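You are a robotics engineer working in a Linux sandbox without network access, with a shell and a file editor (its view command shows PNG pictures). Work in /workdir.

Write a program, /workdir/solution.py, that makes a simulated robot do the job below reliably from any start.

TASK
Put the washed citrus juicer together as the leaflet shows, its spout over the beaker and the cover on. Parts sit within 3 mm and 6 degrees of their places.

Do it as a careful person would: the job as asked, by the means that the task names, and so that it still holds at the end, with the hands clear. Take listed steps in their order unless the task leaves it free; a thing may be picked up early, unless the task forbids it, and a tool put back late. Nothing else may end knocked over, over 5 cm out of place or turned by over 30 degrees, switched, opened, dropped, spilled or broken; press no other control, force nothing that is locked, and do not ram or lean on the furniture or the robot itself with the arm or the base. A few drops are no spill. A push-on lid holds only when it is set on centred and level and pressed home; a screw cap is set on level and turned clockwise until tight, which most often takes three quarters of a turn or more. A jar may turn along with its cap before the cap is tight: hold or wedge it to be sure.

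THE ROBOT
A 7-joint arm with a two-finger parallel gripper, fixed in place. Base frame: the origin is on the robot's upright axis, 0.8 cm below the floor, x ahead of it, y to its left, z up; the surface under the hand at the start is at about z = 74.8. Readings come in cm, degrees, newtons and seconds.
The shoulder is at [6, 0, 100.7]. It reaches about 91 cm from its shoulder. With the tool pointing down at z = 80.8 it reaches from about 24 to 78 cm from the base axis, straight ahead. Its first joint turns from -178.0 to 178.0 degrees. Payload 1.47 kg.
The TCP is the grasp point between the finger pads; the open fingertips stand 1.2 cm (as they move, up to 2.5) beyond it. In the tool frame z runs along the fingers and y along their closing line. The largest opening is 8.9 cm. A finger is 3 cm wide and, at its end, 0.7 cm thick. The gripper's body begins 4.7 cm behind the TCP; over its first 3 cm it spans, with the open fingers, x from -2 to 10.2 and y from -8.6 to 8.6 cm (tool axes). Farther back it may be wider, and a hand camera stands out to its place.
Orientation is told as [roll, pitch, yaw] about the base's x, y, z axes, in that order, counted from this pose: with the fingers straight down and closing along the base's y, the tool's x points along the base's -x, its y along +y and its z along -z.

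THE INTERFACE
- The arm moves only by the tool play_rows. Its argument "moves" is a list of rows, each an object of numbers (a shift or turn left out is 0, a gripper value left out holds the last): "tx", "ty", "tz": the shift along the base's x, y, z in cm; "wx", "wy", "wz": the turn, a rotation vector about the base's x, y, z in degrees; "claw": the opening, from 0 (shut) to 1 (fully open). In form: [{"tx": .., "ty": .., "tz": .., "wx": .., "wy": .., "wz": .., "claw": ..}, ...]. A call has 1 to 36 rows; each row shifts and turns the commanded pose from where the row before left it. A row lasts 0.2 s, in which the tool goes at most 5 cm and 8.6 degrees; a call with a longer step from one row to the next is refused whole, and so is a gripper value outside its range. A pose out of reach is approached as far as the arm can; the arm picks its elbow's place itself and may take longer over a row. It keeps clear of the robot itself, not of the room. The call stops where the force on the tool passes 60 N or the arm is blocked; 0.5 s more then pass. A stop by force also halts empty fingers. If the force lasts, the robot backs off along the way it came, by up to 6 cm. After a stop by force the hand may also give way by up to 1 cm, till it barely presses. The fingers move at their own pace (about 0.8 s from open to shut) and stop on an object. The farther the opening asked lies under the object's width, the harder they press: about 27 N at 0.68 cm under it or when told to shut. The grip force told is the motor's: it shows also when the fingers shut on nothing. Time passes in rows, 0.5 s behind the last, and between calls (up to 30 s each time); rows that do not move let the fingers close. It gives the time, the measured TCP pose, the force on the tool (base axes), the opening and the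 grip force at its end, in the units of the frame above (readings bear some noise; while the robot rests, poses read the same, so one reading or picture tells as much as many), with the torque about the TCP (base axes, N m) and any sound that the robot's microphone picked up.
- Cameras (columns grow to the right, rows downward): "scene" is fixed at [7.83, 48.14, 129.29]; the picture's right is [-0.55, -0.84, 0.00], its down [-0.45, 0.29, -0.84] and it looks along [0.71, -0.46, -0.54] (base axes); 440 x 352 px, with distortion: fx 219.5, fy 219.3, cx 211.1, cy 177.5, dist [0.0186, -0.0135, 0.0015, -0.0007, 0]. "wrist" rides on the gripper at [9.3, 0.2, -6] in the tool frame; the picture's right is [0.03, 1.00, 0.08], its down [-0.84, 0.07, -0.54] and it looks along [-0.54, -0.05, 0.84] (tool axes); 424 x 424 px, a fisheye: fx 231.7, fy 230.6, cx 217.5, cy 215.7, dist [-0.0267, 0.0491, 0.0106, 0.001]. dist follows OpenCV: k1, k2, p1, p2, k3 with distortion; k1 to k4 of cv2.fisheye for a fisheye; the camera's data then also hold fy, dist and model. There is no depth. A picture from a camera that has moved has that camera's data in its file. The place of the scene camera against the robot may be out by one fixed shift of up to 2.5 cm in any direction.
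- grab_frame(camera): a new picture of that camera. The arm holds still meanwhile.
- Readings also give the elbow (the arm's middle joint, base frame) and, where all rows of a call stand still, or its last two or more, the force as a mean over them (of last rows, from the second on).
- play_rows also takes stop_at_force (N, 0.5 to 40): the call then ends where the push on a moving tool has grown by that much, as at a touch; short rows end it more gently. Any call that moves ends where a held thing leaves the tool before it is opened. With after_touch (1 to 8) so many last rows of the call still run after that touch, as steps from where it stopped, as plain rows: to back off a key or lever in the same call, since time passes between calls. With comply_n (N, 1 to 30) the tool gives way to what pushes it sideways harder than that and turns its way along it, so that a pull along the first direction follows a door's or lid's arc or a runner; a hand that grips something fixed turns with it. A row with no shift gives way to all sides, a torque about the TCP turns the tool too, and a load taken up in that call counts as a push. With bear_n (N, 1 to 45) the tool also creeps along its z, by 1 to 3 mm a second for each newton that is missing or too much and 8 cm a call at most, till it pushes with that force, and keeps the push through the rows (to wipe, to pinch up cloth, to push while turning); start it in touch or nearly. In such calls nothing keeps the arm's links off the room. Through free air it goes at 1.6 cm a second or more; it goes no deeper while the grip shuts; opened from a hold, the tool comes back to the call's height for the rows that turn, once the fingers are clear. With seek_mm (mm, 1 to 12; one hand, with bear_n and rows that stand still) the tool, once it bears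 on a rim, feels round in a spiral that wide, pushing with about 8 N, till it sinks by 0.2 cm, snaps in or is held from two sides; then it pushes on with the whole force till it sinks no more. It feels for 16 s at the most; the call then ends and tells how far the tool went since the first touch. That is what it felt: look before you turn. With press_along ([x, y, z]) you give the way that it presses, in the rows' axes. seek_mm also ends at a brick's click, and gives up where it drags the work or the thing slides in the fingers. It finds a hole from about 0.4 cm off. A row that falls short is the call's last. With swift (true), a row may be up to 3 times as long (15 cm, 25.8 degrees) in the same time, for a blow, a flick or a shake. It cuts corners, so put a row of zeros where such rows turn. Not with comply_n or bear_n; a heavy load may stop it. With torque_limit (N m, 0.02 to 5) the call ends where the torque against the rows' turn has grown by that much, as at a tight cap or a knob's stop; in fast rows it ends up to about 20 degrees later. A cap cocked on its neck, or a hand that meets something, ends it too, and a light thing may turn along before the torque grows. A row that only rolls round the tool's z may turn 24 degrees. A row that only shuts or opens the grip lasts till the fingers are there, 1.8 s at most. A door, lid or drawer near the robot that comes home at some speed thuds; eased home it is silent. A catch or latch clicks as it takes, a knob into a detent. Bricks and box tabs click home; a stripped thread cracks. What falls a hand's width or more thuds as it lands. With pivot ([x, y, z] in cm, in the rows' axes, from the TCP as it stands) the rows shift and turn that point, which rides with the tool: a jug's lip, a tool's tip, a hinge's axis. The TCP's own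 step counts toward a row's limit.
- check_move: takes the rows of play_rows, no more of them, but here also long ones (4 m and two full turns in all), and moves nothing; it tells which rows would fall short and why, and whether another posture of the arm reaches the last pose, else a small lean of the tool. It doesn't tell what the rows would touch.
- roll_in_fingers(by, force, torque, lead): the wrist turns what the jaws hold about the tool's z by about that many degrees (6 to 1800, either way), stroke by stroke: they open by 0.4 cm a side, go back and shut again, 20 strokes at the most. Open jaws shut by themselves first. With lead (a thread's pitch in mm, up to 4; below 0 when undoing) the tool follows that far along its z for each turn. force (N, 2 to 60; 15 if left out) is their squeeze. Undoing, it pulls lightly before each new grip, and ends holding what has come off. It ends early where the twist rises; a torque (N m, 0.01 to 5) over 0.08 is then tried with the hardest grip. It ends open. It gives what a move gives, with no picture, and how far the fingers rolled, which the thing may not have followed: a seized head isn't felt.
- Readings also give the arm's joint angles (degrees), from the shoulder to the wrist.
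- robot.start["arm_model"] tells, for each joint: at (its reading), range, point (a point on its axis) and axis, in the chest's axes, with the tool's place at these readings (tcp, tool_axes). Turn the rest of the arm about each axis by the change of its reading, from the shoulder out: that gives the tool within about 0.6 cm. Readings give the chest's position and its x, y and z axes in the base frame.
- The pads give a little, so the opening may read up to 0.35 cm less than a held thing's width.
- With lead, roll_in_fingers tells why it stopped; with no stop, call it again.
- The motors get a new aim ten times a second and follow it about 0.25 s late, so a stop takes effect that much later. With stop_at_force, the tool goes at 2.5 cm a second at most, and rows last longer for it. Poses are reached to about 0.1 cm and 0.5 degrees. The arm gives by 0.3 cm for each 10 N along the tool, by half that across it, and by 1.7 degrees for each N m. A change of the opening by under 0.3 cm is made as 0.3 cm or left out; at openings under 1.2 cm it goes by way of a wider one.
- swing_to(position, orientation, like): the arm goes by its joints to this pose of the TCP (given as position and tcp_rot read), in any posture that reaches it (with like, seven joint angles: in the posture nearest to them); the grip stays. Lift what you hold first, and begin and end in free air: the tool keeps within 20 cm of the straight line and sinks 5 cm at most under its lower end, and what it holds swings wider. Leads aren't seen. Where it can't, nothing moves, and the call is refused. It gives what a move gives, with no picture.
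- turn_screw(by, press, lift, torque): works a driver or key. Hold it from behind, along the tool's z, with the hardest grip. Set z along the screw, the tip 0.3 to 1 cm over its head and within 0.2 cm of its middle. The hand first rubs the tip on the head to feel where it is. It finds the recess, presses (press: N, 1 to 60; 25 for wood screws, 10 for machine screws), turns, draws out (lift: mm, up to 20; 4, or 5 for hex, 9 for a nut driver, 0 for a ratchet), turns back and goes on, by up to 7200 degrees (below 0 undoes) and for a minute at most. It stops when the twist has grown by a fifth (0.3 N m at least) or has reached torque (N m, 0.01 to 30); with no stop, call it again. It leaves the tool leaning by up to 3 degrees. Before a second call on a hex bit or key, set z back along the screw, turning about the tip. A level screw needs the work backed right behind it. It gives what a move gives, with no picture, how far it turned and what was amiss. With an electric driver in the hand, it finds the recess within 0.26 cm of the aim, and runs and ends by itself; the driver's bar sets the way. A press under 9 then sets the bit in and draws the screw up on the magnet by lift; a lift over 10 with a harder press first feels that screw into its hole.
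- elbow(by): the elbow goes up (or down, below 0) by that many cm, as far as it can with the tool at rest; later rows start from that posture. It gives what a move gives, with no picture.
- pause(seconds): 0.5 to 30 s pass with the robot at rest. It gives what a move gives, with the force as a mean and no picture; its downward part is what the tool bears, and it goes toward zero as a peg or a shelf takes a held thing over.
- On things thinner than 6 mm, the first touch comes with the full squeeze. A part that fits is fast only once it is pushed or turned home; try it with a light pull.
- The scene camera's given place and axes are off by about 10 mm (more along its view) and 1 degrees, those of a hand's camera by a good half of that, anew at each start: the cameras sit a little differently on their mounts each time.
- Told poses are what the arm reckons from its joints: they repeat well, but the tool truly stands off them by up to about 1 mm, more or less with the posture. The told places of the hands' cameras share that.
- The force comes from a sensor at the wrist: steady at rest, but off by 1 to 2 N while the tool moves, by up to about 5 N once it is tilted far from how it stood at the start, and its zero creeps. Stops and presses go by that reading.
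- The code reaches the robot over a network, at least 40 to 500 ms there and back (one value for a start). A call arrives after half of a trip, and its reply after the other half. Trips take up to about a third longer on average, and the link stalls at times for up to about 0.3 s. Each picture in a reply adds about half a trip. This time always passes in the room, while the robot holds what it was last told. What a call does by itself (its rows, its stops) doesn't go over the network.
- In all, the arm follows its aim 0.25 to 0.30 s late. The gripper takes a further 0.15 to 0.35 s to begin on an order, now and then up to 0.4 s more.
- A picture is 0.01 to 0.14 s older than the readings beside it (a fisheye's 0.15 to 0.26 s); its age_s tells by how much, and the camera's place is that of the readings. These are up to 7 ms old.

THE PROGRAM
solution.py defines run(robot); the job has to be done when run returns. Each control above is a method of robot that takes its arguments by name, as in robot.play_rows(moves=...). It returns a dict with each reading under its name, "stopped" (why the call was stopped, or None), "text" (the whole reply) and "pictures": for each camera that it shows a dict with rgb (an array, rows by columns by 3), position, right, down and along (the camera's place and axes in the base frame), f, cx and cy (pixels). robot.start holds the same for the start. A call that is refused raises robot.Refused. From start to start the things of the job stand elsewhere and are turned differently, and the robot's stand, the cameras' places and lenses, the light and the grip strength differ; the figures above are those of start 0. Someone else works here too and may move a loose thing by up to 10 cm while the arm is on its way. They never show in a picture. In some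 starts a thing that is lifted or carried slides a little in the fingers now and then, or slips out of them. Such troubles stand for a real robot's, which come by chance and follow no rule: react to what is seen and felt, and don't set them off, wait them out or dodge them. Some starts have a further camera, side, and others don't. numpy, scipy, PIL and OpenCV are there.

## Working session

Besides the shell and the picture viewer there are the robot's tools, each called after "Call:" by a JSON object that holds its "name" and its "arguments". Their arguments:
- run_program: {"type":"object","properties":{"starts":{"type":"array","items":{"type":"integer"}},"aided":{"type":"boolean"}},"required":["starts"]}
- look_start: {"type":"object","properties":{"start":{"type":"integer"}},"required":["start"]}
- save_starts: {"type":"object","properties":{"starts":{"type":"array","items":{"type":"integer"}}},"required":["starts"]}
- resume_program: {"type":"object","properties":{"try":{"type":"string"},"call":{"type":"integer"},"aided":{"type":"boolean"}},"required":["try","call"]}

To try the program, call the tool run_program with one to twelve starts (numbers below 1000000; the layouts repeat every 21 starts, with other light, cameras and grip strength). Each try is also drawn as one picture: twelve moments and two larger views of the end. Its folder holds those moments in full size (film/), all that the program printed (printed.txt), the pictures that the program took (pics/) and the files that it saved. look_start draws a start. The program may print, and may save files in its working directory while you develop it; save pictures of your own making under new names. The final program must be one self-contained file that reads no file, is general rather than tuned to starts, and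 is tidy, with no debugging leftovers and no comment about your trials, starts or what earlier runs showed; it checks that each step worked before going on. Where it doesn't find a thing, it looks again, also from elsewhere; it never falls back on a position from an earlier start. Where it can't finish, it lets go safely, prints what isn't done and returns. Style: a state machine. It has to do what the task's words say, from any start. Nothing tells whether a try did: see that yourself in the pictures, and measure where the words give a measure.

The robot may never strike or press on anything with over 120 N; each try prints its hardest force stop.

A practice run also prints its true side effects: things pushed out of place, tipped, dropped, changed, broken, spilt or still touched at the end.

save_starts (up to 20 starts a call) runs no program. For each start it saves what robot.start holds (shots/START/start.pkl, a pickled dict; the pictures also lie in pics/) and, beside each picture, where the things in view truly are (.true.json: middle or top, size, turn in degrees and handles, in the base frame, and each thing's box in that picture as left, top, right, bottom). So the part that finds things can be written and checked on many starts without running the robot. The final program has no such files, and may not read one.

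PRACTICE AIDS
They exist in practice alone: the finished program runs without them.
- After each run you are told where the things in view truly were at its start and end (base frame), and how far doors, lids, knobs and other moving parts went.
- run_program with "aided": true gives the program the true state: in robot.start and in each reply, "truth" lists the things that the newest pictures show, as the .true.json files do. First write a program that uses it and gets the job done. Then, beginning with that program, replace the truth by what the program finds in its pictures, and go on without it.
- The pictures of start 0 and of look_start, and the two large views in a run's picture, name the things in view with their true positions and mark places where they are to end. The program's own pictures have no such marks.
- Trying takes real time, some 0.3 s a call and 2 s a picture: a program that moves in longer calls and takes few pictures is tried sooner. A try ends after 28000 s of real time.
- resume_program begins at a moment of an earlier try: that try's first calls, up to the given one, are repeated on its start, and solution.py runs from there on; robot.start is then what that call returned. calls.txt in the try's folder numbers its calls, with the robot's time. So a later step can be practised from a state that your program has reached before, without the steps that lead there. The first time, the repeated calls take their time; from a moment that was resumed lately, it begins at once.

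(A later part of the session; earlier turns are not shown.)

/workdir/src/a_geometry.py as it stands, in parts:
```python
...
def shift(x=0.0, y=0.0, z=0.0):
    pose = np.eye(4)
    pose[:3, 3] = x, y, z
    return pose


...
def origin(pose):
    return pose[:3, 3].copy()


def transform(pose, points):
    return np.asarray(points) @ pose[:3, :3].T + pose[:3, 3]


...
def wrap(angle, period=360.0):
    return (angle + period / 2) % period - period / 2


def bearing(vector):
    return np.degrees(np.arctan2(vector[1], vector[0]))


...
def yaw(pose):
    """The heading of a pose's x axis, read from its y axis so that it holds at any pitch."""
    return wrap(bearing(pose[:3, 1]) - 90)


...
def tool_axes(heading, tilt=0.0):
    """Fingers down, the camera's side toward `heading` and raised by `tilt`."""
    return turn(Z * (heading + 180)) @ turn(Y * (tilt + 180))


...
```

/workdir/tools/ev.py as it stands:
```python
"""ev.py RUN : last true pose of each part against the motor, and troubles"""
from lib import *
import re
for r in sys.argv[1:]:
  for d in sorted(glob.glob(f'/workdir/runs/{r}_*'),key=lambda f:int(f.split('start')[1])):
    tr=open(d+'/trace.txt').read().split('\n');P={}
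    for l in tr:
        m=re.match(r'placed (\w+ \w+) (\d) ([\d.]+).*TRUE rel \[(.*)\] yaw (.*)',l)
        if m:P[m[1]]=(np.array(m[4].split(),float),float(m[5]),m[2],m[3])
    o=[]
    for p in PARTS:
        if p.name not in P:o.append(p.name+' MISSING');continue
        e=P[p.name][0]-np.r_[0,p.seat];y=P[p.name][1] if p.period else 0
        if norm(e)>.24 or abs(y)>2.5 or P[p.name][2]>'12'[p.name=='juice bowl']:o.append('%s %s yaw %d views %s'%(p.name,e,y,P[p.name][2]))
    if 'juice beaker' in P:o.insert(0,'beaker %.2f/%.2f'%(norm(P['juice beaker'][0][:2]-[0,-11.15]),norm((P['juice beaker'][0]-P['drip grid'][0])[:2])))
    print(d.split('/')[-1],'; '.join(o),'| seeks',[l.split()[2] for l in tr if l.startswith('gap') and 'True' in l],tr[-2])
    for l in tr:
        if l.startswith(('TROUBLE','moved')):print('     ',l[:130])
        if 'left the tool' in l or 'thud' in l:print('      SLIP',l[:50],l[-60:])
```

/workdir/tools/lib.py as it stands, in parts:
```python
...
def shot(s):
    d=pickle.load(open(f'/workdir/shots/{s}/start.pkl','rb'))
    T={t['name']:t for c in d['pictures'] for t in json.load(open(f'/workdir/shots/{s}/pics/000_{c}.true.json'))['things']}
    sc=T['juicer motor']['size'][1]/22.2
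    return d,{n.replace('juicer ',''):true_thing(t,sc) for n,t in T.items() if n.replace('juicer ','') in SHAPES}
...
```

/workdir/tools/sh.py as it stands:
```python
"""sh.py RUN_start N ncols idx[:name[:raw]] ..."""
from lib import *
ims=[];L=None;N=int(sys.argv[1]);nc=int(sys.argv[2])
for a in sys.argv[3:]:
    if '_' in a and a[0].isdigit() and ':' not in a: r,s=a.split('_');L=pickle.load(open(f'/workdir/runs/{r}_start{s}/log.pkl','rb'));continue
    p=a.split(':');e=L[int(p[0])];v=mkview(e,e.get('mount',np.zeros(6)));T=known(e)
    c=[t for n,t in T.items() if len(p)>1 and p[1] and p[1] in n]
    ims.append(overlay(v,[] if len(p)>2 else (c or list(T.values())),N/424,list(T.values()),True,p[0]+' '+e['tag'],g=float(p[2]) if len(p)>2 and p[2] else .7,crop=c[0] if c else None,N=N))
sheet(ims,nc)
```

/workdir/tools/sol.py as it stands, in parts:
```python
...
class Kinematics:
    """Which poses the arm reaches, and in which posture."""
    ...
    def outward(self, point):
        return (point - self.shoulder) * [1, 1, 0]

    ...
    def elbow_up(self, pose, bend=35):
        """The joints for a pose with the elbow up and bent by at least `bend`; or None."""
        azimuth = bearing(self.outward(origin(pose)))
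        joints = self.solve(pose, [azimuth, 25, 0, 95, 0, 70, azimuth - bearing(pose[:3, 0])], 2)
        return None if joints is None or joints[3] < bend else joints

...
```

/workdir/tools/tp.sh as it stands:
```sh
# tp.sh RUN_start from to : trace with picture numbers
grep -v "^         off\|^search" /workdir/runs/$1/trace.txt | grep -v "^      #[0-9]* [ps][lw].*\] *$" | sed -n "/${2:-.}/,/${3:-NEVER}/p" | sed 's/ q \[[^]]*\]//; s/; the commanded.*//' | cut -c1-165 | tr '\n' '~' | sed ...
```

Call:
{"name": "run_program", "arguments": {"starts": [2,6,8,9,10,11,12,13,14,15], "aided": true}}

```text
start 2: the program ran to its end; ended at 567 s after 326 calls; force stops 0; side effects: none; picture: runs/028_start2/film.png
truly, at the start (base frame, cm): juicer motor middle [63.1, -7.8, 80.4], turned 76.0 degrees; drip pan middle [57.9, 28.0, 75.8], turned 118.0 degrees; drip grid middle [56.4, 14.6, 76.3], turned 32.0 degrees; juice beaker middle [63.2, -31.6, 78.0], turned 125.0 degrees; drive shaft middle [50.6, -30.7, 78.4], turned -61.0 degrees; juice bowl middle [65.4, -44.7, 77.5], turned 60.0 degrees; pulp strainer middle [50.2, -46.3, 75.8], turned -172.0 degrees; small reamer middle [55.4, -32.7, 76.7], turned 127.0 degrees; large reamer middle [65.3, 14.9, 77.5], turned -58.0 degrees; dust cover middle [71.8, 24.5, 79.1], turned -137.0 degrees
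truly, at the end (base frame, cm): juicer motor middle [63.1, -7.8, 80.4], turned 76.0 degrees; drip pan middle [70.0, -9.5, 76.2], turned 166.0 degrees; drip grid middle [70.0, -9.5, 77.1], turned 75.0 degrees; juice beaker middle [70.0, -9.5, 79.8], turned -39.0 degrees; juice bowl middle [60.7, -7.3, 87.4], turned 76.0 degrees; pulp strainer middle [58.7, -6.8, 87.3], turned -154.0 degrees; large reamer middle [58.7, -6.7, 92.5], turned 75.0 degrees; dust cover middle [58.8, -6.7, 93.4], turned -61.0 degrees
take: the drip grid is not where it was
The juicer is put together.

start 6: the program ran to its end; ended at 755 s after 364 calls; force stops 0; side effects: none; picture: runs/028_start6/film.png
truly, at the start (base frame, cm): juicer motor middle [54.9, 1.4, 80.0], turned 45.0 degrees; drip pan middle [58.6, 26.6, 75.6], turned -117.0 degrees; drip grid middle [60.3, 38.1, 76.1], turned 64.0 degrees; juice beaker middle [67.7, 24.4, 77.7], turned -37.0 degrees; drive shaft middle [52.1, -21.9, 78.2], turned 27.0 degrees; juice bowl middle [74.2, 36.4, 77.2], turned 108.0 degrees; pulp strainer middle [53.5, -33.8, 75.6], turned -64.0 degrees; small reamer middle [60.1, -19.2, 76.5], turned -166.0 degrees; large reamer middle [66.0, -20.1, 77.2], turned 95.0 degrees; dust cover middle [67.8, -34.0, 78.8], turned -31.0 degrees; parts tray middle [68.5, 31.3, 75.0], turned -103.0 degrees
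truly, at the end (base frame, cm): juicer motor middle [54.9, 1.4, 80.0], turned 45.0 degrees; drip pan middle [59.9, -3.5, 75.9], turned -135.0 degrees; drip grid middle [59.8, -3.5, 76.8], turned 45.0 degrees; juice beaker middle [59.8, -3.6, 79.5], turned -83.0 degrees; juice bowl middle [53.0, 3.2, 87.0], turned 44.0 degrees; pulp strainer middle [51.7, 4.7, 86.8], turned -47.0 degrees; large reamer middle [51.8, 4.7, 92.0], turned -1.0 degrees; dust cover middle [51.7, 4.6, 92.8], turned -76.0 degrees
inspect: the juice bowl does not sit in its place
approach: things are not as they seemed
The juicer is put together.

start 8: the program ran to its end; ended at 101 s after 61 calls; force stops 0; side effects: none; picture: runs/028_start8/film.png
truly, at the start (base frame, cm): juicer motor middle [56.4, 46.4, 80.3], turned 126.0 degrees; drip pan middle [37.3, 52.8, 75.7], turned 22.0 degrees; drip grid middle [30.8, 60.4, 76.2], turned 31.0 degrees; juice beaker middle [46.4, 55.5, 77.9], turned -67.0 degrees; drive shaft middle [61.0, 16.7, 78.4], turned -56.0 degrees; juice bowl middle [40.3, 68.9, 77.4], turned -94.0 degrees; pulp strainer middle [75.6, 9.5, 75.8], turned 135.0 degrees; small reamer middle [66.5, 20.7, 76.6], turned 7.0 degrees; large reamer middle [69.2, 26.3, 77.4], turned -51.0 degrees; dust cover middle [82.0, 22.9, 79.0], turned -131.0 degrees; parts tray middle [38.9, 62.8, 75.1], turned -46.0 degrees
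truly, at the end (base frame, cm): juicer motor middle [56.4, 46.4, 80.3], turned 126.0 degrees; drip pan middle [37.3, 52.8, 75.7], turned 22.0 degrees; drip grid middle [30.8, 60.4, 76.2], turned 31.0 degrees; juice beaker middle [46.4, 55.5, 77.9], turned -67.0 degrees; drive shaft middle [61.0, 16.7, 78.4], turned -56.0 degrees; juice bowl middle [40.3, 68.9, 77.4], turned -94.0 degrees; pulp strainer middle [75.6, 9.5, 75.8], turned 135.0 degrees; small reamer middle [66.5, 20.7, 76.6], turned 7.0 degrees; large reamer middle [69.2, 26.3, 77.4], turned -51.0 degrees; dust cover middle [82.0, 22.9, 79.0], turned -131.0 degrees; parts tray middle [74.8, 19.7, 75.1], turned -37.0 degrees; citrus juicer leaflet middle [93.7, 41.7, 87.7], turned -48.0 degrees
approach: there is no way to take the drip pan
approach: there is no way to take the drip pan
approach: there is no way to take the drip pan
approach: there is no way to take the drip pan
approach: there is no way to take the drip pan
approach: there is no way to take the drip pan
approach: there is no way to take the drip pan
approach: there is no way to take the drip pan
approach: there is no way to take the drip pan
Not done: drip pan, drip grid, juice beaker, drive shaft, juice bowl, pulp strainer, small reamer, large reamer, dust cover

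start 9: the program ran to its end; ended at 701 s after 348 calls; force stops 0; side effects: none; picture: runs/028_start9/film.png
truly, at the start (base frame, cm): juicer motor middle [62.4, 2.7, 79.8], turned 121.0 degrees; drip pan middle [58.7, 38.8, 75.1], turned -108.0 degrees; drip grid middle [58.3, 28.0, 75.6], turned -130.0 degrees; juice beaker middle [68.4, 25.5, 77.3], turned -136.0 degrees; drive shaft middle [52.5, -14.6, 77.8], turned 11.0 degrees; juice bowl middle [75.7, 34.0, 76.8], turned -120.0 degrees; pulp strainer middle [53.4, -29.1, 75.2], turned -69.0 degrees; small reamer middle [58.4, -14.9, 76.0], turned -155.0 degrees; large reamer middle [65.9, -20.4, 76.8], turned -8.0 degrees; dust cover middle [69.0, -33.4, 78.5], turned 37.0 degrees; parts tray middle [61.3, -26.6, 74.5], turned -99.0 degrees
truly, at the end (base frame, cm): juicer motor middle [62.4, 2.7, 79.8], turned 121.0 degrees; drip pan middle [68.6, 6.2, 75.5], turned 31.0 degrees; drip grid middle [68.5, 6.3, 76.4], turned -59.0 degrees; juice beaker middle [68.5, 6.2, 79.2], turned -135.0 degrees; juice bowl middle [60.2, 1.4, 86.9], turned 121.0 degrees; pulp strainer middle [58.5, 0.3, 86.7], turned -36.0 degrees; large reamer middle [58.4, 0.4, 92.0], turned -59.0 degrees; dust cover middle [58.5, 0.4, 92.9], turned 7.0 degrees; parts tray middle [61.3, -26.6, 74.5], turned -99.0 degrees
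take: the hand met something at the small reamer
take: the hand met something at the small reamer
take: the hand met something at the small reamer
The juicer is put together.

start 10: the program ran to its end; ended at 636 s after 313 calls; force stops 0; side effects: none; picture: runs/028_start10/film.png
truly, at the start (base frame, cm): juicer motor middle [66.0, 2.9, 80.1], turned 11.0 degrees; drip pan middle [57.6, 37.5, 75.7], turned -14.0 degrees; drip grid middle [57.6, 24.2, 76.2], turned 83.0 degrees; juice beaker middle [66.5, 24.5, 77.8], turned 35.0 degrees; drive shaft middle [52.1, -18.8, 78.3], turned 66.0 degrees; juice bowl middle [72.4, 36.8, 77.3], turned -144.0 degrees; pulp strainer middle [57.7, -31.3, 75.8], turned 59.0 degrees; small reamer middle [61.3, -21.9, 76.6], turned 67.0 degrees; large reamer middle [71.5, -18.1, 77.3], turned -160.0 degrees; dust cover middle [73.0, -30.1, 78.9], turned -83.0 degrees
truly, at the end (base frame, cm): juicer motor middle [66.0, 3.0, 80.1], turned 11.0 degrees; drip pan middle [67.4, -3.9, 76.0], turned 11.0 degrees; drip grid middle [67.5, -3.9, 76.9], turned 11.0 degrees; juice beaker middle [67.5, -3.9, 79.6], turned -43.0 degrees; juice bowl middle [65.6, 5.4, 86.9], turned 11.0 degrees; pulp strainer middle [65.2, 7.2, 86.8], turned 74.0 degrees; large reamer middle [65.2, 7.2, 91.8], turned 146.0 degrees; dust cover middle [65.2, 7.2, 92.6], turned -42.0 degrees; parts tray middle [65.5, 32.3, 75.2], turned -87.0 degrees; teal t-shirt middle [93.7, 19.7, 78.8], its own corners (two of the hem, then the upper outer ends) [[84.2, 18.9, 74.9], [94.8, 21.6, 74.6], [85.5, 6.9, 75.6], [86.9, 25.8, 74.5]], the middle of its top edge [104.8, 16.3, 74.9], 12% lying open
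The juicer is put together.

start 11: the program ran to its end; ended at 497 s after 309 calls; force stops 0; side effects: none; picture: runs/028_start11/film.png
truly, at the start (base frame, cm): juicer motor middle [55.0, -4.1, 78.7], turned -53.0 degrees; drip pan middle [51.1, 30.8, 74.4], turned -177.0 degrees; drip grid middle [52.6, 15.2, 74.8], turned 26.0 degrees; juice beaker middle [71.2, -27.3, 76.4], turned -132.0 degrees; drive shaft middle [57.0, -24.5, 76.9], turned -38.0 degrees; juice bowl middle [66.6, 27.2, 76.0], turned -160.0 degrees; pulp strainer middle [58.2, -40.1, 74.4], turned -171.0 degrees; small reamer middle [60.8, -26.3, 75.2], turned -113.0 degrees; large reamer middle [61.6, 16.9, 76.0], turned -7.0 degrees; dust cover middle [73.9, -41.5, 77.5], turned -76.0 degrees; parts tray middle [66.4, -35.0, 73.8], turned -88.0 degrees
truly, at the end (base frame, cm): juicer motor middle [55.0, -4.1, 78.7], turned -53.0 degrees; drip pan middle [49.6, -8.2, 74.7], turned 127.0 degrees; drip grid middle [49.7, -8.2, 75.5], turned 127.0 degrees; juice beaker middle [49.6, -8.2, 78.2], turned -36.0 degrees; juice bowl middle [56.9, -2.5, 85.4], turned -53.0 degrees; pulp strainer middle [58.4, -1.4, 85.3], turned -132.0 degrees; large reamer middle [58.4, -1.4, 90.3], turned -53.0 degrees; dust cover middle [58.4, -1.4, 91.1], turned -69.0 degrees; parts tray middle [60.6, 23.9, 73.8], turned -82.0 degrees
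The juicer is put together.

start 12: the program ran to its end; ended at 645 s after 351 calls; force stops 0; side effects: none; picture: runs/028_start12/film.png
truly, at the start (base frame, cm): juicer motor middle [51.8, 44.4, 79.6], turned -19.0 degrees; drip pan middle [32.6, 51.8, 75.2], turned 43.0 degrees; drip grid middle [22.6, 57.9, 75.7], turned 8.0 degrees; juice beaker middle [68.3, 32.9, 77.3], turned 23.0 degrees; drive shaft middle [61.3, 21.8, 77.8], turned 159.0 degrees; juice bowl middle [33.2, 66.1, 76.8], turned 52.0 degrees; pulp strainer middle [73.3, 13.7, 75.2], turned -24.0 degrees; small reamer middle [65.8, 26.3, 76.0], turned -49.0 degrees; large reamer middle [40.5, 56.6, 76.8], turned -86.0 degrees; dust cover middle [78.9, 27.1, 78.4], turned -7.0 degrees; parts tray middle [32.9, 61.2, 74.6], turned -34.0 degrees
truly, at the end (base frame, cm): juicer motor middle [51.8, 44.4, 79.6], turned -19.0 degrees; drip pan middle [49.5, 37.8, 75.6], turned -109.0 degrees; drip grid middle [49.4, 37.8, 76.4], turned -19.0 degrees; juice beaker middle [49.5, 37.8, 79.1], turned 63.0 degrees; juice bowl middle [52.4, 46.7, 86.5], turned -23.0 degrees; pulp strainer middle [53.2, 48.5, 86.4], turned 17.0 degrees; large reamer middle [53.3, 48.5, 91.4], turned 71.0 degrees; dust cover middle [53.2, 48.5, 92.2], turned -26.0 degrees; parts tray middle [32.9, 61.2, 74.6], turned -34.0 degrees; teal t-shirt middle [57.0, 77.7, 78.3], its own corners (two of the hem, then the upper outer ends) [[51.4, 70.1, 74.4], [56.3, 79.7, 74.1], [61.2, 63.0, 75.1], [47.9, 76.6, 74.0]], the middle of its top edge [67.0, 83.7, 74.4], 12% lying open; citrus juicer leaflet middle [89.2, 47.1, 87.2], turned -43.0 degrees
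fit_in: the drip grid has slipped
The juicer is put together.

start 13: the program ran to its end; ended at 559 s after 336 calls; force stops 0; side effects: none; picture: runs/028_start13/film.png
truly, at the start (base frame, cm): juicer motor middle [56.2, -8.3, 79.4], turned 78.0 degrees; drip pan middle [58.5, 14.9, 74.6], turned -9.0 degrees; drip grid middle [52.8, 28.0, 75.1], turned -148.0 degrees; juice beaker middle [67.8, 14.5, 76.9], turned -147.0 degrees; drive shaft middle [57.9, -31.3, 77.4], turned -136.0 degrees; juice bowl middle [66.6, 29.8, 76.4], turned 19.0 degrees; pulp strainer middle [60.1, -41.7, 74.7], turned -31.0 degrees; small reamer middle [63.6, -26.5, 75.5], turned -141.0 degrees; large reamer middle [72.5, -27.5, 76.4], turned -164.0 degrees; dust cover middle [74.4, -42.3, 78.1], turned -8.0 degrees
truly, at the end (base frame, cm): juicer motor middle [56.2, -8.3, 79.4], turned 78.0 degrees; drip pan middle [63.6, -9.9, 75.0], turned -13.0 degrees; drip grid middle [63.6, -10.0, 76.0], turned -102.0 degrees; juice beaker middle [63.6, -9.9, 78.8], turned 111.0 degrees; juice bowl middle [53.8, -7.6, 86.7], turned 78.0 degrees; pulp strainer middle [51.7, -7.2, 86.6], turned -43.0 degrees; large reamer middle [51.7, -7.3, 92.0], turned -102.0 degrees; dust cover middle [52.0, -7.2, 92.9], turned 9.0 degrees
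take: the drip grid is not where it was
The juicer is put together.

start 14: the program ran to its end; ended at 600 s after 348 calls; force stops 0; side effects: none; picture: runs/028_start14/film.png
truly, at the start (base frame, cm): juicer motor middle [63.9, 0.8, 80.1], turned 128.0 degrees; drip pan middle [56.5, 26.7, 75.5], turned 177.0 degrees; drip grid middle [52.7, 38.2, 76.0], turned 153.0 degrees; juice beaker middle [65.2, 23.9, 77.7], turned -68.0 degrees; drive shaft middle [57.1, -25.5, 78.2], turned -94.0 degrees; juice bowl middle [68.9, 36.7, 77.2], turned -167.0 degrees; pulp strainer middle [62.6, -39.3, 75.5], turned -170.0 degrees; small reamer middle [63.3, -26.6, 76.4], turned -4.0 degrees; large reamer middle [73.1, -24.2, 77.2], turned -8.0 degrees; dust cover middle [76.8, -38.0, 78.8], turned -8.0 degrees
truly, at the end (base frame, cm): juicer motor middle [63.9, 0.6, 80.1], turned 127.0 degrees; drip pan middle [69.7, 4.8, 75.9], turned -143.0 degrees; drip grid middle [69.7, 4.8, 76.8], turned -54.0 degrees; juice beaker middle [69.7, 4.9, 79.6], turned -68.0 degrees; juice bowl middle [61.9, -0.9, 87.2], turned 129.0 degrees; pulp strainer middle [60.2, -2.2, 87.1], turned -165.0 degrees; large reamer middle [60.3, -2.2, 92.3], turned 37.0 degrees; dust cover middle [60.2, -2.1, 93.2], turned 22.0 degrees
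inspect: the large reamer does not sit in its place
The juicer is put together.

start 15: the program ran to its end; ended at 554 s after 313 calls; force stops 0; side effects: none; picture: runs/028_start15/film.png
truly, at the start (base frame, cm): juicer motor middle [39.6, 36.8, 78.6], turned -73.0 degrees; drip pan middle [24.4, 64.5, 74.3], turned -139.0 degrees; drip grid middle [30.9, 54.3, 74.8], turned 140.0 degrees; juice beaker middle [39.3, 57.8, 76.4], turned 113.0 degrees; drive shaft middle [56.2, 18.9, 76.8], turned -68.0 degrees; juice bowl middle [37.1, 72.6, 75.9], turned -4.0 degrees; pulp strainer middle [65.9, 9.7, 74.3], turned 136.0 degrees; small reamer middle [65.9, 23.1, 75.1], turned 70.0 degrees; large reamer middle [70.8, 28.1, 75.9], turned 177.0 degrees; dust cover middle [80.4, 21.5, 77.4], turned -40.0 degrees
truly, at the end (base frame, cm): juicer motor middle [39.6, 36.8, 78.6], turned -73.0 degrees; drip pan middle [33.1, 34.9, 74.6], turned 107.0 degrees; drip grid middle [33.2, 35.0, 75.5], turned -73.0 degrees; juice beaker middle [33.2, 35.0, 78.1], turned 99.0 degrees; juice bowl middle [42.0, 37.5, 85.3], turned -71.0 degrees; pulp strainer middle [43.8, 38.1, 85.2], turned -178.0 degrees; large reamer middle [43.8, 38.1, 90.2], turned 106.0 degrees; dust cover middle [43.9, 38.2, 91.0], turned -23.0 degrees
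The juicer is put together.
```

```bash
cd /workdir && python tools/ev.py 028
```

```text
028_start2 beaker 0.05/0.00 | seeks [] calls 326 pics 91 cpu 70.394970049
      TROUBLE take the drip grid is not where it was
028_start6 beaker 0.08/0.10; pulp strainer [0.   0.24 0.02] yaw 0 views 1 | seeks ['pan'] calls 364 pics 102 cpu 114.434550266
      TROUBLE inspect the juice bowl does not sit in its place
      TROUBLE approach things are not as they seemed
028_start8 drip pan MISSING; drip grid MISSING; juice beaker MISSING; drive shaft MISSING; juice bowl MISSING; pulp strainer MISSING; small reamer MISSING; large reamer MISSING; dust cover MISSING | seeks [] calls 61 pics 19 cpu 23.364449991
      TROUBLE approach there is no way to take the drip pan
      TROUBLE approach there is no way to take the drip pan
      TROUBLE approach there is no way to take the drip pan
      TROUBLE approach there is no way to take the drip pan
      TROUBLE approach there is no way to take the drip pan
      TROUBLE approach there is no way to take the drip pan
      TROUBLE approach there is no way to take the drip pan
      TROUBLE approach there is no way to take the drip pan
      TROUBLE approach there is no way to take the drip pan
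028_start9 beaker 0.22/0.09 | seeks ['pan'] calls 348 pics 95 cpu 71.255335538
      TROUBLE take the hand met something at the small reamer
      TROUBLE take the hand met something at the small reamer
      TROUBLE take the hand met something at the small reamer
028_start10 beaker 0.21/0.00; drip grid [ 0.15 -0.15  0.13] yaw 0 views 1 | seeks ['pan', 'grid'] calls 313 pics 87 cpu 65.486628689
028_start11 beaker 0.07/0.10 | seeks ['grid'] calls 309 pics 86 cpu 63.024507144
028_start12 beaker 0.04/0.09; juice bowl [ 0.05 -0.02  0.05] yaw -4 views 3 | seeks [] calls 351 pics 97 cpu 71.308701902
      TROUBLE fit_in the drip grid has slipped
028_start13 beaker 0.10/0.09; drive shaft [0.02 0.02 0.06] yaw 4 views 1; dust cover [ 0.19 -0.32  0.07] yaw 0 views 1 | seeks ['pan', 'grid'] calls 336 pics 93 cpu 62.342105427
      TROUBLE take the drip grid is not where it was
028_start14 beaker 0.05/0.10 | seeks ['pan'] calls 348 pics 97 cpu 68.324201159
      TROUBLE inspect the large reamer does not sit in its place
028_start15 beaker 0.25/0.00; drip grid [-0.15  0.2   0.04] yaw 0 views 1; juice beaker [-0.15  0.2   0.12] yaw 0 views 1 | seeks ['grid', 'cover'] calls 313 pics 87 cpu 61.906878049
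```

```bash
cd /workdir && export OMP_NUM_THREADS=1; ls shots | sort -n | tr '\n' ' '; cat > tools/k1.py <<'E'
from lib import *
for s in sorted(map(int,os.listdir('/workdir/shots'))):
    try:d,T=shot(s)
    except Exception as e: print(s,e);continue
    k=Kinematics(d);m=T['motor'];p=transform(m.frame,(0,-11.15,.7));o=k.outward(p)
    print(s,'sh',k.shoulder,'scale %.3f'%m.scale,'table %.1f'%m.foot,'axis r %.1f'%norm(k.outward(origin(m.pose))),'pan r %.1f'%norm(o),'tongue dir %.0f'%wrap(yaw(m.pose)-90-bearing(o)),'| far',{n[-4:]:round(float(norm(k.outward(origin(t.pose))))) for n,t in T.items() if norm(k.outward(origin(t.pose)))>68})
for z in (77,78,82,86,90):
  for tilt in (0,5,10,20):
    print(z,tilt,[max(r for r in np.arange(60,90,.2) if k.elbow_up(shift(k.shoulder[0]+r,k.shoulder[1],z)@tool_axes(0,tilt),b) is not None).round(1).item() for b in (44,35,30,25,15)],end='   ')
  print()
print(k.limits)
E
python tools/k1.py; grep -E "^(plan|gap)" runs/021_start8/trace.txt | head -8 | cut -c1-150
```

```text
0 1 2 3 4 5 6 7 8 9 10 11 12 13 14 15 16 17 18 19 21 22 23 24 25 26 27 28 29 30 31 32 33 34 35 36 37 38 39 40 0 sh [  6.01   0.01 100.71] scale 1.000 table 74.8 axis r 46.1 pan r 35.0 tongue dir -173 | far {'bowl': 71, 'over': 72}
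1 sh [  6.    -0.01 100.7 ] scale 1.000 table 73.2 axis r 54.8 pan r 44.1 tongue dir -161 | far {'over': 74}
2 sh [  6.    -0.01 100.69] scale 1.045 table 74.5 axis r 53.2 pan r 64.7 tongue dir -6 | far {'bowl': 72, 'over': 70}
3 sh [  5.97   0.01 100.71] scale 1.054 table 75.0 axis r 41.6 pan r 32.0 tongue dir -139 | far {'over': 75}
4 sh [  5.97  -0.01 100.7 ] scale 0.995 table 73.7 axis r 51.7 pan r 46.3 tongue dir 113 | far {'bowl': 73, 'over': 71}
5 sh [  6.     0.01 100.69] scale 0.995 table 73.5 axis r 46.3 pan r 49.0 tongue dir 69 | far {'bowl': 70, 'over': 75}
6 sh [  5.99  -0.02 100.71] scale 1.027 table 74.3 axis r 46.0 pan r 54.0 tongue dir -41 | far {'bowl': 75, 'over': 71}
7 sh [  6.02  -0.01 100.69] scale 0.991 table 74.7 axis r 42.7 pan r 51.2 tongue dir -36 | far {'aker': 70, 'iner': 71, 'over': 81}
8 sh [  5.99  -0.01 100.7 ] scale 1.054 table 74.4 axis r 64.0 pan r 75.7 tongue dir -6 | far {'aker': 69, 'bowl': 78, 'iner': 70, 'amer': 68, 'over': 79}
9 sh [  5.99  -0.01 100.7 ] scale 1.054 table 73.9 axis r 52.5 pan r 62.9 tongue dir 25 | far {'bowl': 79, 'over': 71}
10 sh [  6.    0.  100.7] scale 1.009 table 74.4 axis r 59.6 pan r 61.4 tongue dir -75 | far {'bowl': 76, 'over': 73}
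11 sh [  6.01  -0.02 100.7 ] scale 1.000 table 73.1 axis r 52.4 pan r 44.3 tongue dir -132 | far {'aker': 71, 'over': 80}
12 sh [  5.98  -0.   100.71] scale 1.018 table 73.9 axis r 67.7 pan r 57.7 tongue dir -150 | far {'aker': 70, 'bowl': 72, 'iner': 69, 'over': 78}
13 sh [  6.     0.01 100.7 ] scale 1.090 table 73.3 axis r 46.2 pan r 58.3 tongue dir -2 | far {'iner': 68, 'amer': 72, 'over': 80}
14 sh [  6.01  -0.02 100.7 ] scale 1.054 table 74.2 axis r 54.4 pan r 63.8 tongue dir 33 | far {'bowl': 72, 'iner': 69, 'amer': 71, 'over': 80}
15 sh [  5.98   0.01 100.72] scale 1.000 table 73.0 axis r 53.6 pan r 44.1 tongue dir 145 | far {'bowl': 81, 'amer': 71, 'over': 77}
16 sh [  5.99   0.   100.7 ] scale 1.068 table 73.4 axis r 60.4 pan r 63.4 tongue dir -70 | far {'bowl': 71, 'over': 70}
17 sh [  6.     0.   100.71] scale 1.032 table 73.4 axis r 58.5 pan r 57.2 tongue dir -91 | far {'bowl': 78, 'amer': 69}
18 sh [  6.02   0.   100.69] scale 0.991 table 74.5 axis r 49.3 pan r 48.9 tongue dir 85 | far {'over': 71}
19 sh [  6.     0.   100.68] scale 1.054 table 73.9 axis r 51.7 pan r 44.1 tongue dir -125 | far {'bowl': 75, 'over': 73}
21 sh [  6.01   0.01 100.71] scale 1.000 table 74.8 axis r 46.1 pan r 35.0 tongue dir -173 | far {'bowl': 71, 'over': 72}
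22 sh [  6.     0.01 100.71] scale 1.000 table 73.2 axis r 54.8 pan r 44.1 tongue dir -161 | far {'over': 74}
23 sh [  6.01   0.   100.69] scale 1.045 table 74.5 axis r 53.2 pan r 64.7 tongue dir -6 | far {'bowl': 72, 'over': 70}
24 sh [  5.99   0.01 100.7 ] scale 1.054 table 75.0 axis r 41.6 pan r 32.0 tongue dir -139 | far {'over': 75}
25 sh [  6.01  -0.01 100.72] scale 0.995 table 73.7 axis r 51.6 pan r 46.3 tongue dir 113 | far {'bowl': 73, 'over': 71}
26 sh [  5.97  -0.01 100.69] scale 0.995 table 73.5 axis r 46.3 pan r 49.1 tongue dir 69 | far {'bowl': 70, 'over': 75}
27 sh [  6.02   0.01 100.71] scale 1.027 table 74.3 axis r 46.0 pan r 54.0 tongue dir -41 | far {'bowl': 75, 'over': 71}
28 sh [  6.01  -0.01 100.68] scale 0.991 table 74.7 axis r 42.7 pan r 51.2 tongue dir -36 | far {'aker': 70, 'iner': 71, 'over': 81}
29 sh [  6.     0.01 100.71] scale 1.054 table 74.4 axis r 64.0 pan r 75.7 tongue dir -6 | far {'aker': 69, 'bowl': 78, 'iner': 70, 'amer': 68, 'over': 79}
30 sh [  6.01  -0.01 100.69] scale 1.054 table 73.9 axis r 52.5 pan r 62.9 tongue dir 25 | far {'bowl': 79, 'over': 71}
31 sh [  5.99  -0.01 100.7 ] scale 1.009 table 74.4 axis r 59.6 pan r 61.5 tongue dir -75 | far {'bowl': 76, 'over': 73}
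32 sh [  6.    -0.01 100.69] scale 1.000 table 73.1 axis r 52.5 pan r 44.3 tongue dir -132 | far {'aker': 71, 'over': 80}
33 sh [  6.01  -0.01 100.71] scale 1.018 table 73.9 axis r 67.7 pan r 57.7 tongue dir -150 | far {'aker': 70, 'bowl': 72, 'iner': 69, 'over': 78}
34 sh [  6.02   0.   100.72] scale 1.090 table 73.3 axis r 46.2 pan r 58.3 tongue dir -2 | far {'iner': 68, 'amer': 72, 'over': 80}
35 sh [  5.98  -0.01 100.72] scale 1.054 table 74.2 axis r 54.4 pan r 63.8 tongue dir 33 | far {'bowl': 72, 'iner': 69, 'amer': 71, 'over': 80}
36 sh [  5.99  -0.01 100.7 ] scale 1.000 table 73.0 axis r 53.6 pan r 44.1 tongue dir 145 | far {'bowl': 81, 'amer': 71, 'over': 77}
37 sh [  6.     0.   100.71] scale 1.068 table 73.4 axis r 60.4 pan r 63.4 tongue dir -70 | far {'bowl': 71, 'over': 70}
38 sh [  5.99  -0.   100.7 ] scale 1.032 table 73.4 axis r 58.5 pan r 57.2 tongue dir -91 | far {'bowl': 78, 'amer': 69}
39 sh [  6.     0.01 100.7 ] scale 0.991 table 74.5 axis r 49.3 pan r 49.0 tongue dir 85 | far {'over': 71}
40 sh [  6.03   0.02 100.69] scale 1.054 table 73.9 axis r 51.7 pan r 44.0 tongue dir -125 | far {'bowl': 75, 'over': 73}
77 0 [71.4, 72.0, 72.2, 72.4, 72.4]   77 5 [73.4, 74.2, 74.4, 74.6, 74.6]   77 10 [75.4, 76.2, 76.4, 76.6, 76.6]   77 20 [79.2, 80.0, 80.2, 80.4, 80.4]   
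78 0 [71.2, 72.0, 72.2, 72.4, 72.4]   78 5 [73.4, 74.2, 74.4, 74.6, 74.6]   78 10 [75.4, 76.2, 76.4, 76.6, 76.6]   78 20 [79.2, 80.0, 80.2, 80.4, 80.4]   
82 0 [71.0, 71.8, 72.0, 72.2, 72.2]   82 5 [73.2, 74.0, 74.2, 74.4, 74.4]   82 10 [75.4, 76.2, 76.4, 76.4, 76.4]   82 20 [79.2, 80.0, 80.2, 80.4, 80.4]   
86 0 [70.6, 71.2, 71.6, 71.6, 71.6]   86 5 [72.8, 73.6, 73.8, 73.8, 74.0]   86 10 [75.0, 75.8, 76.0, 76.0, 76.0]   86 20 [79.0, 79.8, 80.0, 80.2, 80.2]   
90 0 [69.8, 70.6, 70.8, 71.0, 71.0]   90 5 [72.0, 72.8, 73.0, 73.2, 73.2]   90 10 [74.2, 75.0, 75.2, 75.4, 75.4]   90 20 [78.6, 79.2, 79.6, 79.6, 79.6]   
[[-175.  175.]
 [-116.  118.]
 [-175.  175.]
 [  -3.  181.]
 [-175.  175.]
 [ -95.  178.]
 [-175.  175.]]
plan 17.4 tilt 20 width 0.2 2.2
```

```bash
cd /workdir && cat runs/021_start8/printed.txt | tail -5; grep -v "^         off\|^search" runs/021_start8/trace.txt | sed -n '/^plan/,$p' | head -40 | cut -c1-190
```

```text
carry: the hand was stopped on its way down
find_part: the drip pan is not to be seen
find_part: the drip pan is not to be seen
Not done: drip pan, drip grid, juice beaker, drive shaft, juice bowl, pulp strainer, small reamer, large reamer, dust cover
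plan 17.4 tilt 20 width 0.2 2.2
      #28 swing t64 [33.98, 50.62, 92.16] [0.1, 19.7, -67.5] F [0.2, -0.2, 0.1] T [0.03, 0.02, 0.0] w 8.88 0.1 q [54, 16, 2, 109, 22, 46, -70]  
      #30 pic 11
confirm drip pan 0.7 [0.08 0.03 0.  ] | err [ 0.15  0.06 -0.04] tool [-0.02  0.16] yaw -0.1 tilt 0/0
      #31 play_ t68 [34.02, 50.58, 92.17] [0.0, 19.7, -67.6] F [-0.3, -0.2, 0.0] T [0.03, -0.04, -0.02] w 2.2 0.0 q [54, 16, 2, 109, 22, 46, -70]  
STATE take drip pan
      #32 play_ t74 [34.07, 50.63, 80.2] [0.1, 19.8, -68.1] F [0.0, -0.1, 0.3] T [-0.01, 0.0, 0.0] w 2.2 0.1 q [52, 28, 6, 113, 27, 31, -77]  
      #34 pic 12
confirm drip pan 0.8 [ 0.03 -0.03  0.  ] | err [ 0.18  0.03 -0.04] tool [-0.05  0.18] yaw 0.1 tilt 0/0
      #35 play_ t78 [34.08, 50.65, 78.21] [0.0, 19.8, -68.1] F [-0.1, -0.2, 0.3] T [0.02, -0.01, -0.01] w 2.2 0.1 q [52, 30, 7, 113, 28, 28, -78]  
      #37 pic 13
      #38 play_ t82 [34.08, 50.65, 78.22] [0.1, 19.8, -68.1] F [-0.2, 0.2, 0.3] T [-0.02, -0.04, 0.0] w 0.28 25.0 q [52, 30, 7, 113, 28, 28, -78]  
      #40 pic 14
load 0.59 0.82 [-0.06  0.12  0.  ] [ 0.    0.27 -0.  ] | err [ 0.07  0.02 -0.04] tool [-0.02  0.07] yaw 0.1 tilt 0/0
STATE carry drip pan
      #41 play_ t86 [34.13, 50.59, 92.74] [0.0, 19.8, -68.1] F [0.0, -0.1, -0.3] T [0.01, 0.01, -0.01] w 0.28 24.8 q [51, 16, 5, 108, 21, 47, -69]  
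      #43 pic 15
load 0.62 0.85 [ 0.1  -0.09 -0.28] [-0.    0.31 -0.  ] | err [-0.01 -0.04 -0.05] tool [-0.05 -0.02] yaw 0.1 tilt 0/0
      #44 swing t92 [52.72, 37.74, 92.76] [0.4, 19.9, 35.7] F [-0.1, 0.3, -0.5] T [-0.05, -0.01, 0.01] w 0.28 24.8 q [30, 54, 21, 43, -14, 105, -171]  
      #46 pic 16
load 0.68 0.79 [-0.03  0.14  0.03] [-0.    0.61  0.  ] | err [-0.01  0.04  0.02] tool [-0.01  0.03] yaw -0.2 tilt 0/0
confirm motor 0.79 [-0.01 -0.03  0.  ] | err [-0.02 -0.03  0.08] tool [ 0.06 -0.02] yaw -0.1 tilt 0/0
      #47 play_ t97 [53.55, 38.34, 89.5] [0.4, 19.8, 35.7] F [-0.1, 0.2, 0.1] T [0.0, 0.01, 0.0] w 0.32 25.2 q [30, 58, 21, 42, -14, 102, -171] stopped in row 10: TOUCH; the commanded pose n
TROUBLE the hand was stopped on its way down
STATE recover drip pan
      #49 pic 17
      #50 play_ t100 [53.44, 38.37, 89.49] [-0.1, 20.0, 35.5] F [0.2, -0.1, 0.1] T [0.01, 0.02, -0.01] w 2.2 0.1 q [31, 58, 21, 42, -15, 103, -171]  
      #51 play_ t102 [52.7, 37.74, 93.56] [-0.1, 20.0, 35.5] F [0.1, 0.1, -0.1] T [-0.01, 0.01, -0.01] w 2.2 0.1 q [30, 55, 21, 40, -14, 107, -171]  
      #52 play_ t104 [52.7, 37.75, 93.57] [-0.1, 20.0, 35.5] F [0.2, 0.1, -0.3] T [-0.02, 0.04, -0.02] w 8.88 0.0 q [31, 55, 21, 40, -14, 107, -171]  
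STATE find_part drip pan
      #53 swing t106 [44.1, 42.45, 101.53] [0.1, 0.0, -7.5] F [0.2, 0.2, -0.1] T [-0.02, 0.03, -0.01] w 8.88 0.1 q [46, 18, 2, 85, -1, 76, -124]  
      #55 pic 18
      #56 swing t110 [49.74, 44.78, 100.18] [0.0, 4.9, -67.5] F [0.0, 0.0, 0.4] T [0.0, 0.01, 0.0] w 8.88 0.2 q [44, 30, 0, 71, 5, 77, -70]  
      #58 pic 19
      #59 swing t115 [45.5, 35.71, 99.29] [0.0, 32.0, -137.3] F [0.6, 0.6, 0.4] T [-0.08, 0.08, 0.0] w 8.88 0.1 q [43, -7, -1, 134, 0, 21, -1]  
      #61 pic 20
TROUBLE the drip pan is not to be seen
STATE recover drip pan
      #63 pic 21
      #64 play_ t120 [45.52, 35.68, 99.25] [0.0, 32.1, -137.4] F [0.1, 0.1, 0.4] T [-0.03, 0.05, 0.0] w 8.88 0.1 q [43, -7, -1, 134, 0, 21, -1]  
```

```bash
cd /workdir && export OMP_NUM_THREADS=1; python tools/sh.py 400 3 028_8 0::0.7 2::0.6 3::0.6
```

```text
(no output)
```

View /workdir/v/a.png

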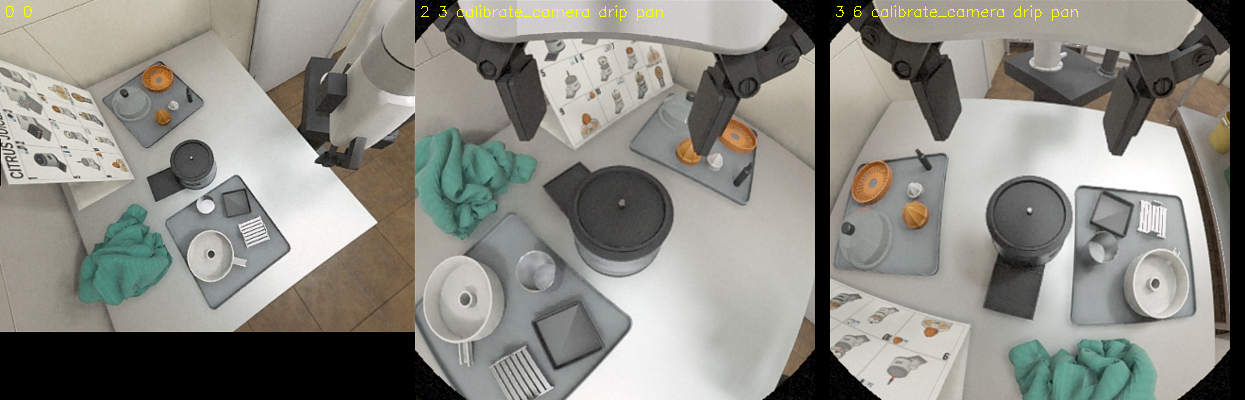

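```bash
cd /workdir && sh tools/tp.sh 028_start13 "STATE carry dust" NEVER; grep -E "^(gap|placed) (dust|juice bowl|drive)" runs/028_start13/trace.txt | sed 's/.*TRUE//';echo; sh tools/tp.sh 028_start12 "STATE approach juice bowl" "STATE approach pulp" | cut -c1-150; echo; sh tools/tp.sh 028_start6 "STATE approach juice bowl" "STATE approach pulp"| grep -v STATE | cut -c1-140
```

```text
STATE carry dust cover
[88] load [0.55 0.55 0.54] [0.02 0.02 0.  ] | err [-0.05 -0.18 -0.07] tool [0.01 0.18] yaw 0.0 tilt 0/0
[89] load [0.57 0.64 0.51] [-0.25  0.02 -0.98] | err [-0.27 -0.07 -0.94] tool [-0.68  0.12] yaw 0.0 tilt 0/0
juicer 0.58 [ 0.01 -0.07  0.  ] | err [ 0.05 -0.04  0.01] tool [0.05 0.03] yaw -0.7 tilt 0/0
STATE fit_in dust cover
[90] load [0.67 0.67 0.46] [0.03 0.01 0.  ] | err [-0.29 -0.09 -0.97] tool [-0.71  0.15] yaw 0.0 tilt 0/0
juicer 0.62 [-0.02 -0.05  0.  ] | err [ 0.02 -0.05  0.01] tool [0.03 0.05] yaw -0.7 tilt 0/0
[91] load [0.68 0.69 0.55] [-0.02 -0.01  0.  ] | err [-0.19 -0.07 -0.93] tool [-0.62  0.11] yaw 0.0 tilt 0/0
gap dust cover -0.72 [0. 0. 0.] False | err [-0.19 -0.07 -0.93] tool [-0.62  0.11] yaw 0.0 tilt 0/0 | TRUE rel [ 0.08 -0.25 14.13] yaw -69.0
STATE let_go dust cover
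STATE inspect dust cover
[92] juicer 0.64 [-0.   -0.04  0.  ] | err [ 0.03 -0.07  0.01] tool [0.04 0.06] yaw -0.6 tilt 0/0
placed dust cover 1 0.64 [ 0.23 -0.05] 0.0 0 | err [-0.11 -0.12 -0.11] tool [-0.13  0.14] yaw 0.0 tilt 0/0 | TRUE rel [ 0.19 -0.32 14.04] yaw -69.0
STATE withdraw 
calls 336 pics 93 cpu 62.342105427
 rel [ 0.04 -0.07  9.91] yaw 4.0
 rel [0.02 0.02 9.91] yaw 4.0
 rel [ 0.06 -0.02  9.82] yaw 0.0
 rel [ 0.06 -0.02  9.91] yaw 0.0
 rel [ 0.08 -0.25 14.13] yaw -69.0
 rel [ 0.19 -0.32 14.04] yaw -69.0

STATE approach juice bowl
[54] track juice bowl 0.7 [0.03 0.   0.  ] | err [ 0.07 -0.04  0.03] tool [0.01 0.08] yaw 0.9 tilt 0/0
plan juice bowl 3.4 tilt 0 width 0.3 2.3
[55] track juice bowl 0.71 [-0.07 -0.03  0.  ] | err [-0.   -0.07  0.03] tool [0.01 0.07] yaw 0.8 tilt 0/0
STATE take juice bowl
[56] track juice bowl 0.83 [ 0.03 -0.02  0.  ] | err [ 0.03 -0.08  0.03] tool [0.04 0.08] yaw 0.8 tilt 0/0
[57] track juice bowl 0.79 [ 0.01 -0.02  0.  ] | err [ 0.04 -0.11  0.03] tool [0.05 0.1 ] yaw 0.8 tilt 0/0
width juice bowl 0.18
STATE carry juice bowl
[58] load [0.6  0.74 0.76] [-0.18 -0.05 -0.06] | err [-0.02 -0.09 -0.02] tool [-0.01  0.09] yaw -0.3 tilt 0/0
[59] load [0.68 0.69 0.72] [ 0.   -0.13  0.  ] | err [ 0.02 -0.02  0.09] tool [ 0.03 -0.02] yaw 2.4 tilt 0/1
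juicer 0.62 [-0. -0.  0.] | err [ 0.   -0.03  0.06] tool [0.03 0.  ] yaw -0.5 tilt 0/0
STATE fit_in juice bowl
[60] load [0.69 0.69 0.77] [ 0.   -0.03  0.  ] | err [-0.01 -0.06  0.05] tool [0.05 0.02] yaw 2.4 tilt 0/1
juicer 0.54 [-0.03 -0.02  0.  ] | err [-0.02 -0.04  0.06] tool [0.04 0.03] yaw -0.5 tilt 0/0
      #220 play_ t408 [47.42, 47.44, 89.06] [-0.2, 0.0, 100.6] F [-0.5, 0.3, 0.5] T [-0.03, -0.04, 0.0] w 0.41 25.8 stopped in row 16: TOUCH
[61] load [0.69 0.68 0.76] [-0.02  0.    0.  ] | err [0.01 0.01 0.06] tool [-0.01 -0.01] yaw 2.4 tilt 0/1
gap juice bowl 0.03 [0. 0. 0.] False | err [0.01 0.01 0.06] tool [-0.01 -0.01] yaw 2.4 tilt 0/1 | TRUE rel [ 0.02 -0.02  9.82] yaw -3.0
STATE let_go juice bowl
STATE inspect juice bowl
[62] juicer 0.6 [ 0.01 -0.    0.  ] | err [ 0.   -0.04  0.06] tool [0.04 0.01] yaw -0.5 tilt 0/0
[63] placed juice bowl 2 0.71 [0.01 0.04] -14.7 21 | err [-0.02  0.04 -0.06] tool [-0.02 -0.04] yaw -11.3 tilt 0/0 | TRUE rel [ 0.05 -0.02  9.92] yaw 
[64] placed juice bowl 3 0.68 [0.01 0.05] -2.4 38 | err [-0.01  0.04 -0.06] tool [0.03 0.01] yaw 1.0 tilt 0/0 | TRUE rel [ 0.05 -0.02  9.92] yaw -4.0
STATE find_part pulp strainer
STATE approach pulp strainer

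[44] track juice bowl 0.89 [0.01 0.04 0.  ] | err [0.   0.19 0.06] tool [ 0.1  -0.17] yaw 0.1 tilt 0/0
plan juice bowl 3.4 tilt 0 width 0.3 2.3
[45] track juice bowl 0.86 [-0.07 -0.06  0.  ] | err [-0.07  0.13  0.06] tool [0.14 0.05] yaw 0.4 tilt 0/0
[46] track juice bowl 0.92 [ 0.05 -0.02  0.  ] | err [-0.02  0.11  0.06] tool [0.09 0.07] yaw 0.6 tilt 0/0
[47] track juice bowl 0.92 [-0.01  0.02  0.  ] | err [-0.03  0.12  0.06] tool [0.1  0.07] yaw 0.5 tilt 0/0
width juice bowl 0.17
[48] load [0.95 0.95 0.95] [-0.22  0.09  0.  ] | err [-0.09  0.14  0.11] tool [0.17 0.04] yaw -0.4 tilt 0/0
[49] load [0.92 0.92 0.92] [ 0.01 -0.01  0.  ] | err [0.02 0.16 0.15] tool [ 0.17 -0.02] yaw -1.0 tilt 0/0
[50] load [0.93 0.93 0.93] [-0.03  0.02  0.  ] | err [0.03 0.08 0.14] tool [0.09 0.01] yaw -1.0 tilt 0/0
juicer 0.83 [-0.02 -0.01  0.  ] | err [-0.07  0.18  0.09] tool [ 0.16 -0.12] yaw -0.1 tilt 0/0
      #182 play_ t368 [45.94, 6.18, 89.77] [0.1, 0.1, -105.6] F [0.5, -0.3, 0.5] T [-0.03, 0.06, 0.01] w 0.48 26.6 stopped in row 15: TOUCH
[51] load [0.93 0.94 0.94] [ 0.04 -0.02  0.  ] | err [0.05 0.16 0.06] tool [0.17 0.  ] yaw -1.0 tilt 0/0
gap juice bowl -0.04 [0. 0. 0.] False | err [0.05 0.16 0.06] tool [0.17 0.  ] yaw -1.0 tilt 0/0 | TRUE rel [0.04 0.03 9.83] yaw 1.0
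[52] [53] placed juice bowl 2 0.7 [ 0.1  -0.03] 11.7 7 | err [0.02 0.19 0.11] tool [ 0.08 -0.19] yaw 10.5 tilt 0/0 | TRUE rel [0.04 0.03 9.8
[54] placed juice bowl 3 0.74 [ 0.09 -0.03] 11.6 14 | err [0.02 0.18 0.11] tool [ 0.21 -0.02] yaw 10.4 tilt 0/0 | TRUE rel [0.04 0.03 9.83] 
[55] placed juice bowl 4 0.71 [ 0.09 -0.05] 11.6 25 | err [0.03 0.17 0.11] tool [-0.11 -0.11] yaw 10.5 tilt 0/0 | TRUE rel [0.04 0.03 9.83] 
TROUBLE inspect the juice bowl does not sit in its place
[57] track juice bowl 0.74 [ 0.04 -0.    0.  ] | err [0.07 0.17 0.11] tool [ 0.12 -0.17] yaw -10.4 tilt 0/0
plan juice bowl 3.0 tilt 0 width 0.3 2.3
[58] track juice bowl 0.88 [-0.01  0.   -0.  ] | err [0.07 0.18 0.11] tool [ 0.08 -0.17] yaw -0.7 tilt 0/0
TROUBLE approach things are not as they seemed
[60] track juice bowl 0.73 [ 0.01 -0.   -0.  ] | err [0.08 0.17 0.11] tool [ 0.12 -0.17] yaw -0.5 tilt 0/0
plan juice bowl 3.0 tilt 0 width 0.3 2.3
[61] track juice bowl 0.89 [-0.03  0.04  0.  ] | err [0.05 0.22 0.11] tool [ 0.11 -0.2 ] yaw -0.5 tilt 0/0
[62] track juice bowl 0.92 [ 0.01 -0.02 -0.  ] | err [0.06 0.2  0.11] tool [ 0.11 -0.17] yaw -0.3 tilt 0/0
[63] track juice bowl 0.9 [-0.02 -0.03 -0.  ] | err [0.04 0.17 0.11] tool [ 0.08 -0.15] yaw -0.0 tilt 0/0
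width juice bowl 0.17
[64] load [0.88 0.92 0.92] [-0.09  0.07  0.  ] | err [0.05 0.12 0.19] tool [ 0.08 -0.11] yaw 0.8 tilt 0/0
[65] load [0.91 0.91 0.92] [-0.03 -0.03  0.  ] | err [0.01 0.12 0.2 ] tool [ 0.04 -0.12] yaw 0.8 tilt 0/0
juicer 0.83 [0.03 0.04 0.  ] | err [-0.03  0.22  0.09] tool [ 0.02 -0.23] yaw -0.3 tilt 0/0
[66] load [0.91 0.93 0.93] [0.   0.03 0.  ] | err [0.01 0.15 0.2 ] tool [ 0.04 -0.14] yaw 0.8 tilt 0/1
juicer 0.81 [ 0.01 -0.02  0.  ] | err [-0.04  0.19  0.09] tool [ 0.01 -0.2 ] yaw -0.3 tilt 0/0
      #237 play_ t502 [50.34, 10.57, 89.7] [-0.2, 0.0, -165.4] F [1.0, 0.1, 0.0] T [0.01, 0.06, 0.02] w 0.48 26.5 stopped in row 15: TOUCH
[67] load [0.92 0.92 0.92] [0. 0. 0.] | err [0.05 0.15 0.11] tool [ 0.09 -0.13] yaw 0.8 tilt 0/0
gap juice bowl 0.0 [0. 0. 0.] False | err [0.05 0.15 0.11] tool [ 0.09 -0.13] yaw 0.8 tilt 0/0 | TRUE rel [0.03 0.1  9.83] yaw -1.0
[68] juicer 0.83 [-0.01  0.02  0.  ] | err [-0.05  0.21  0.09] tool [ 0.01 -0.22] yaw -0.3 tilt 0/0
[69] placed juice bowl 2 0.72 [-0.05 -0.04] -0.3 18 | err [-0.    0.15  0.11] tool [ 0.05 -0.15] yaw 0.4 tilt 0/0 | TRUE rel [-0.04  0.03  9
```

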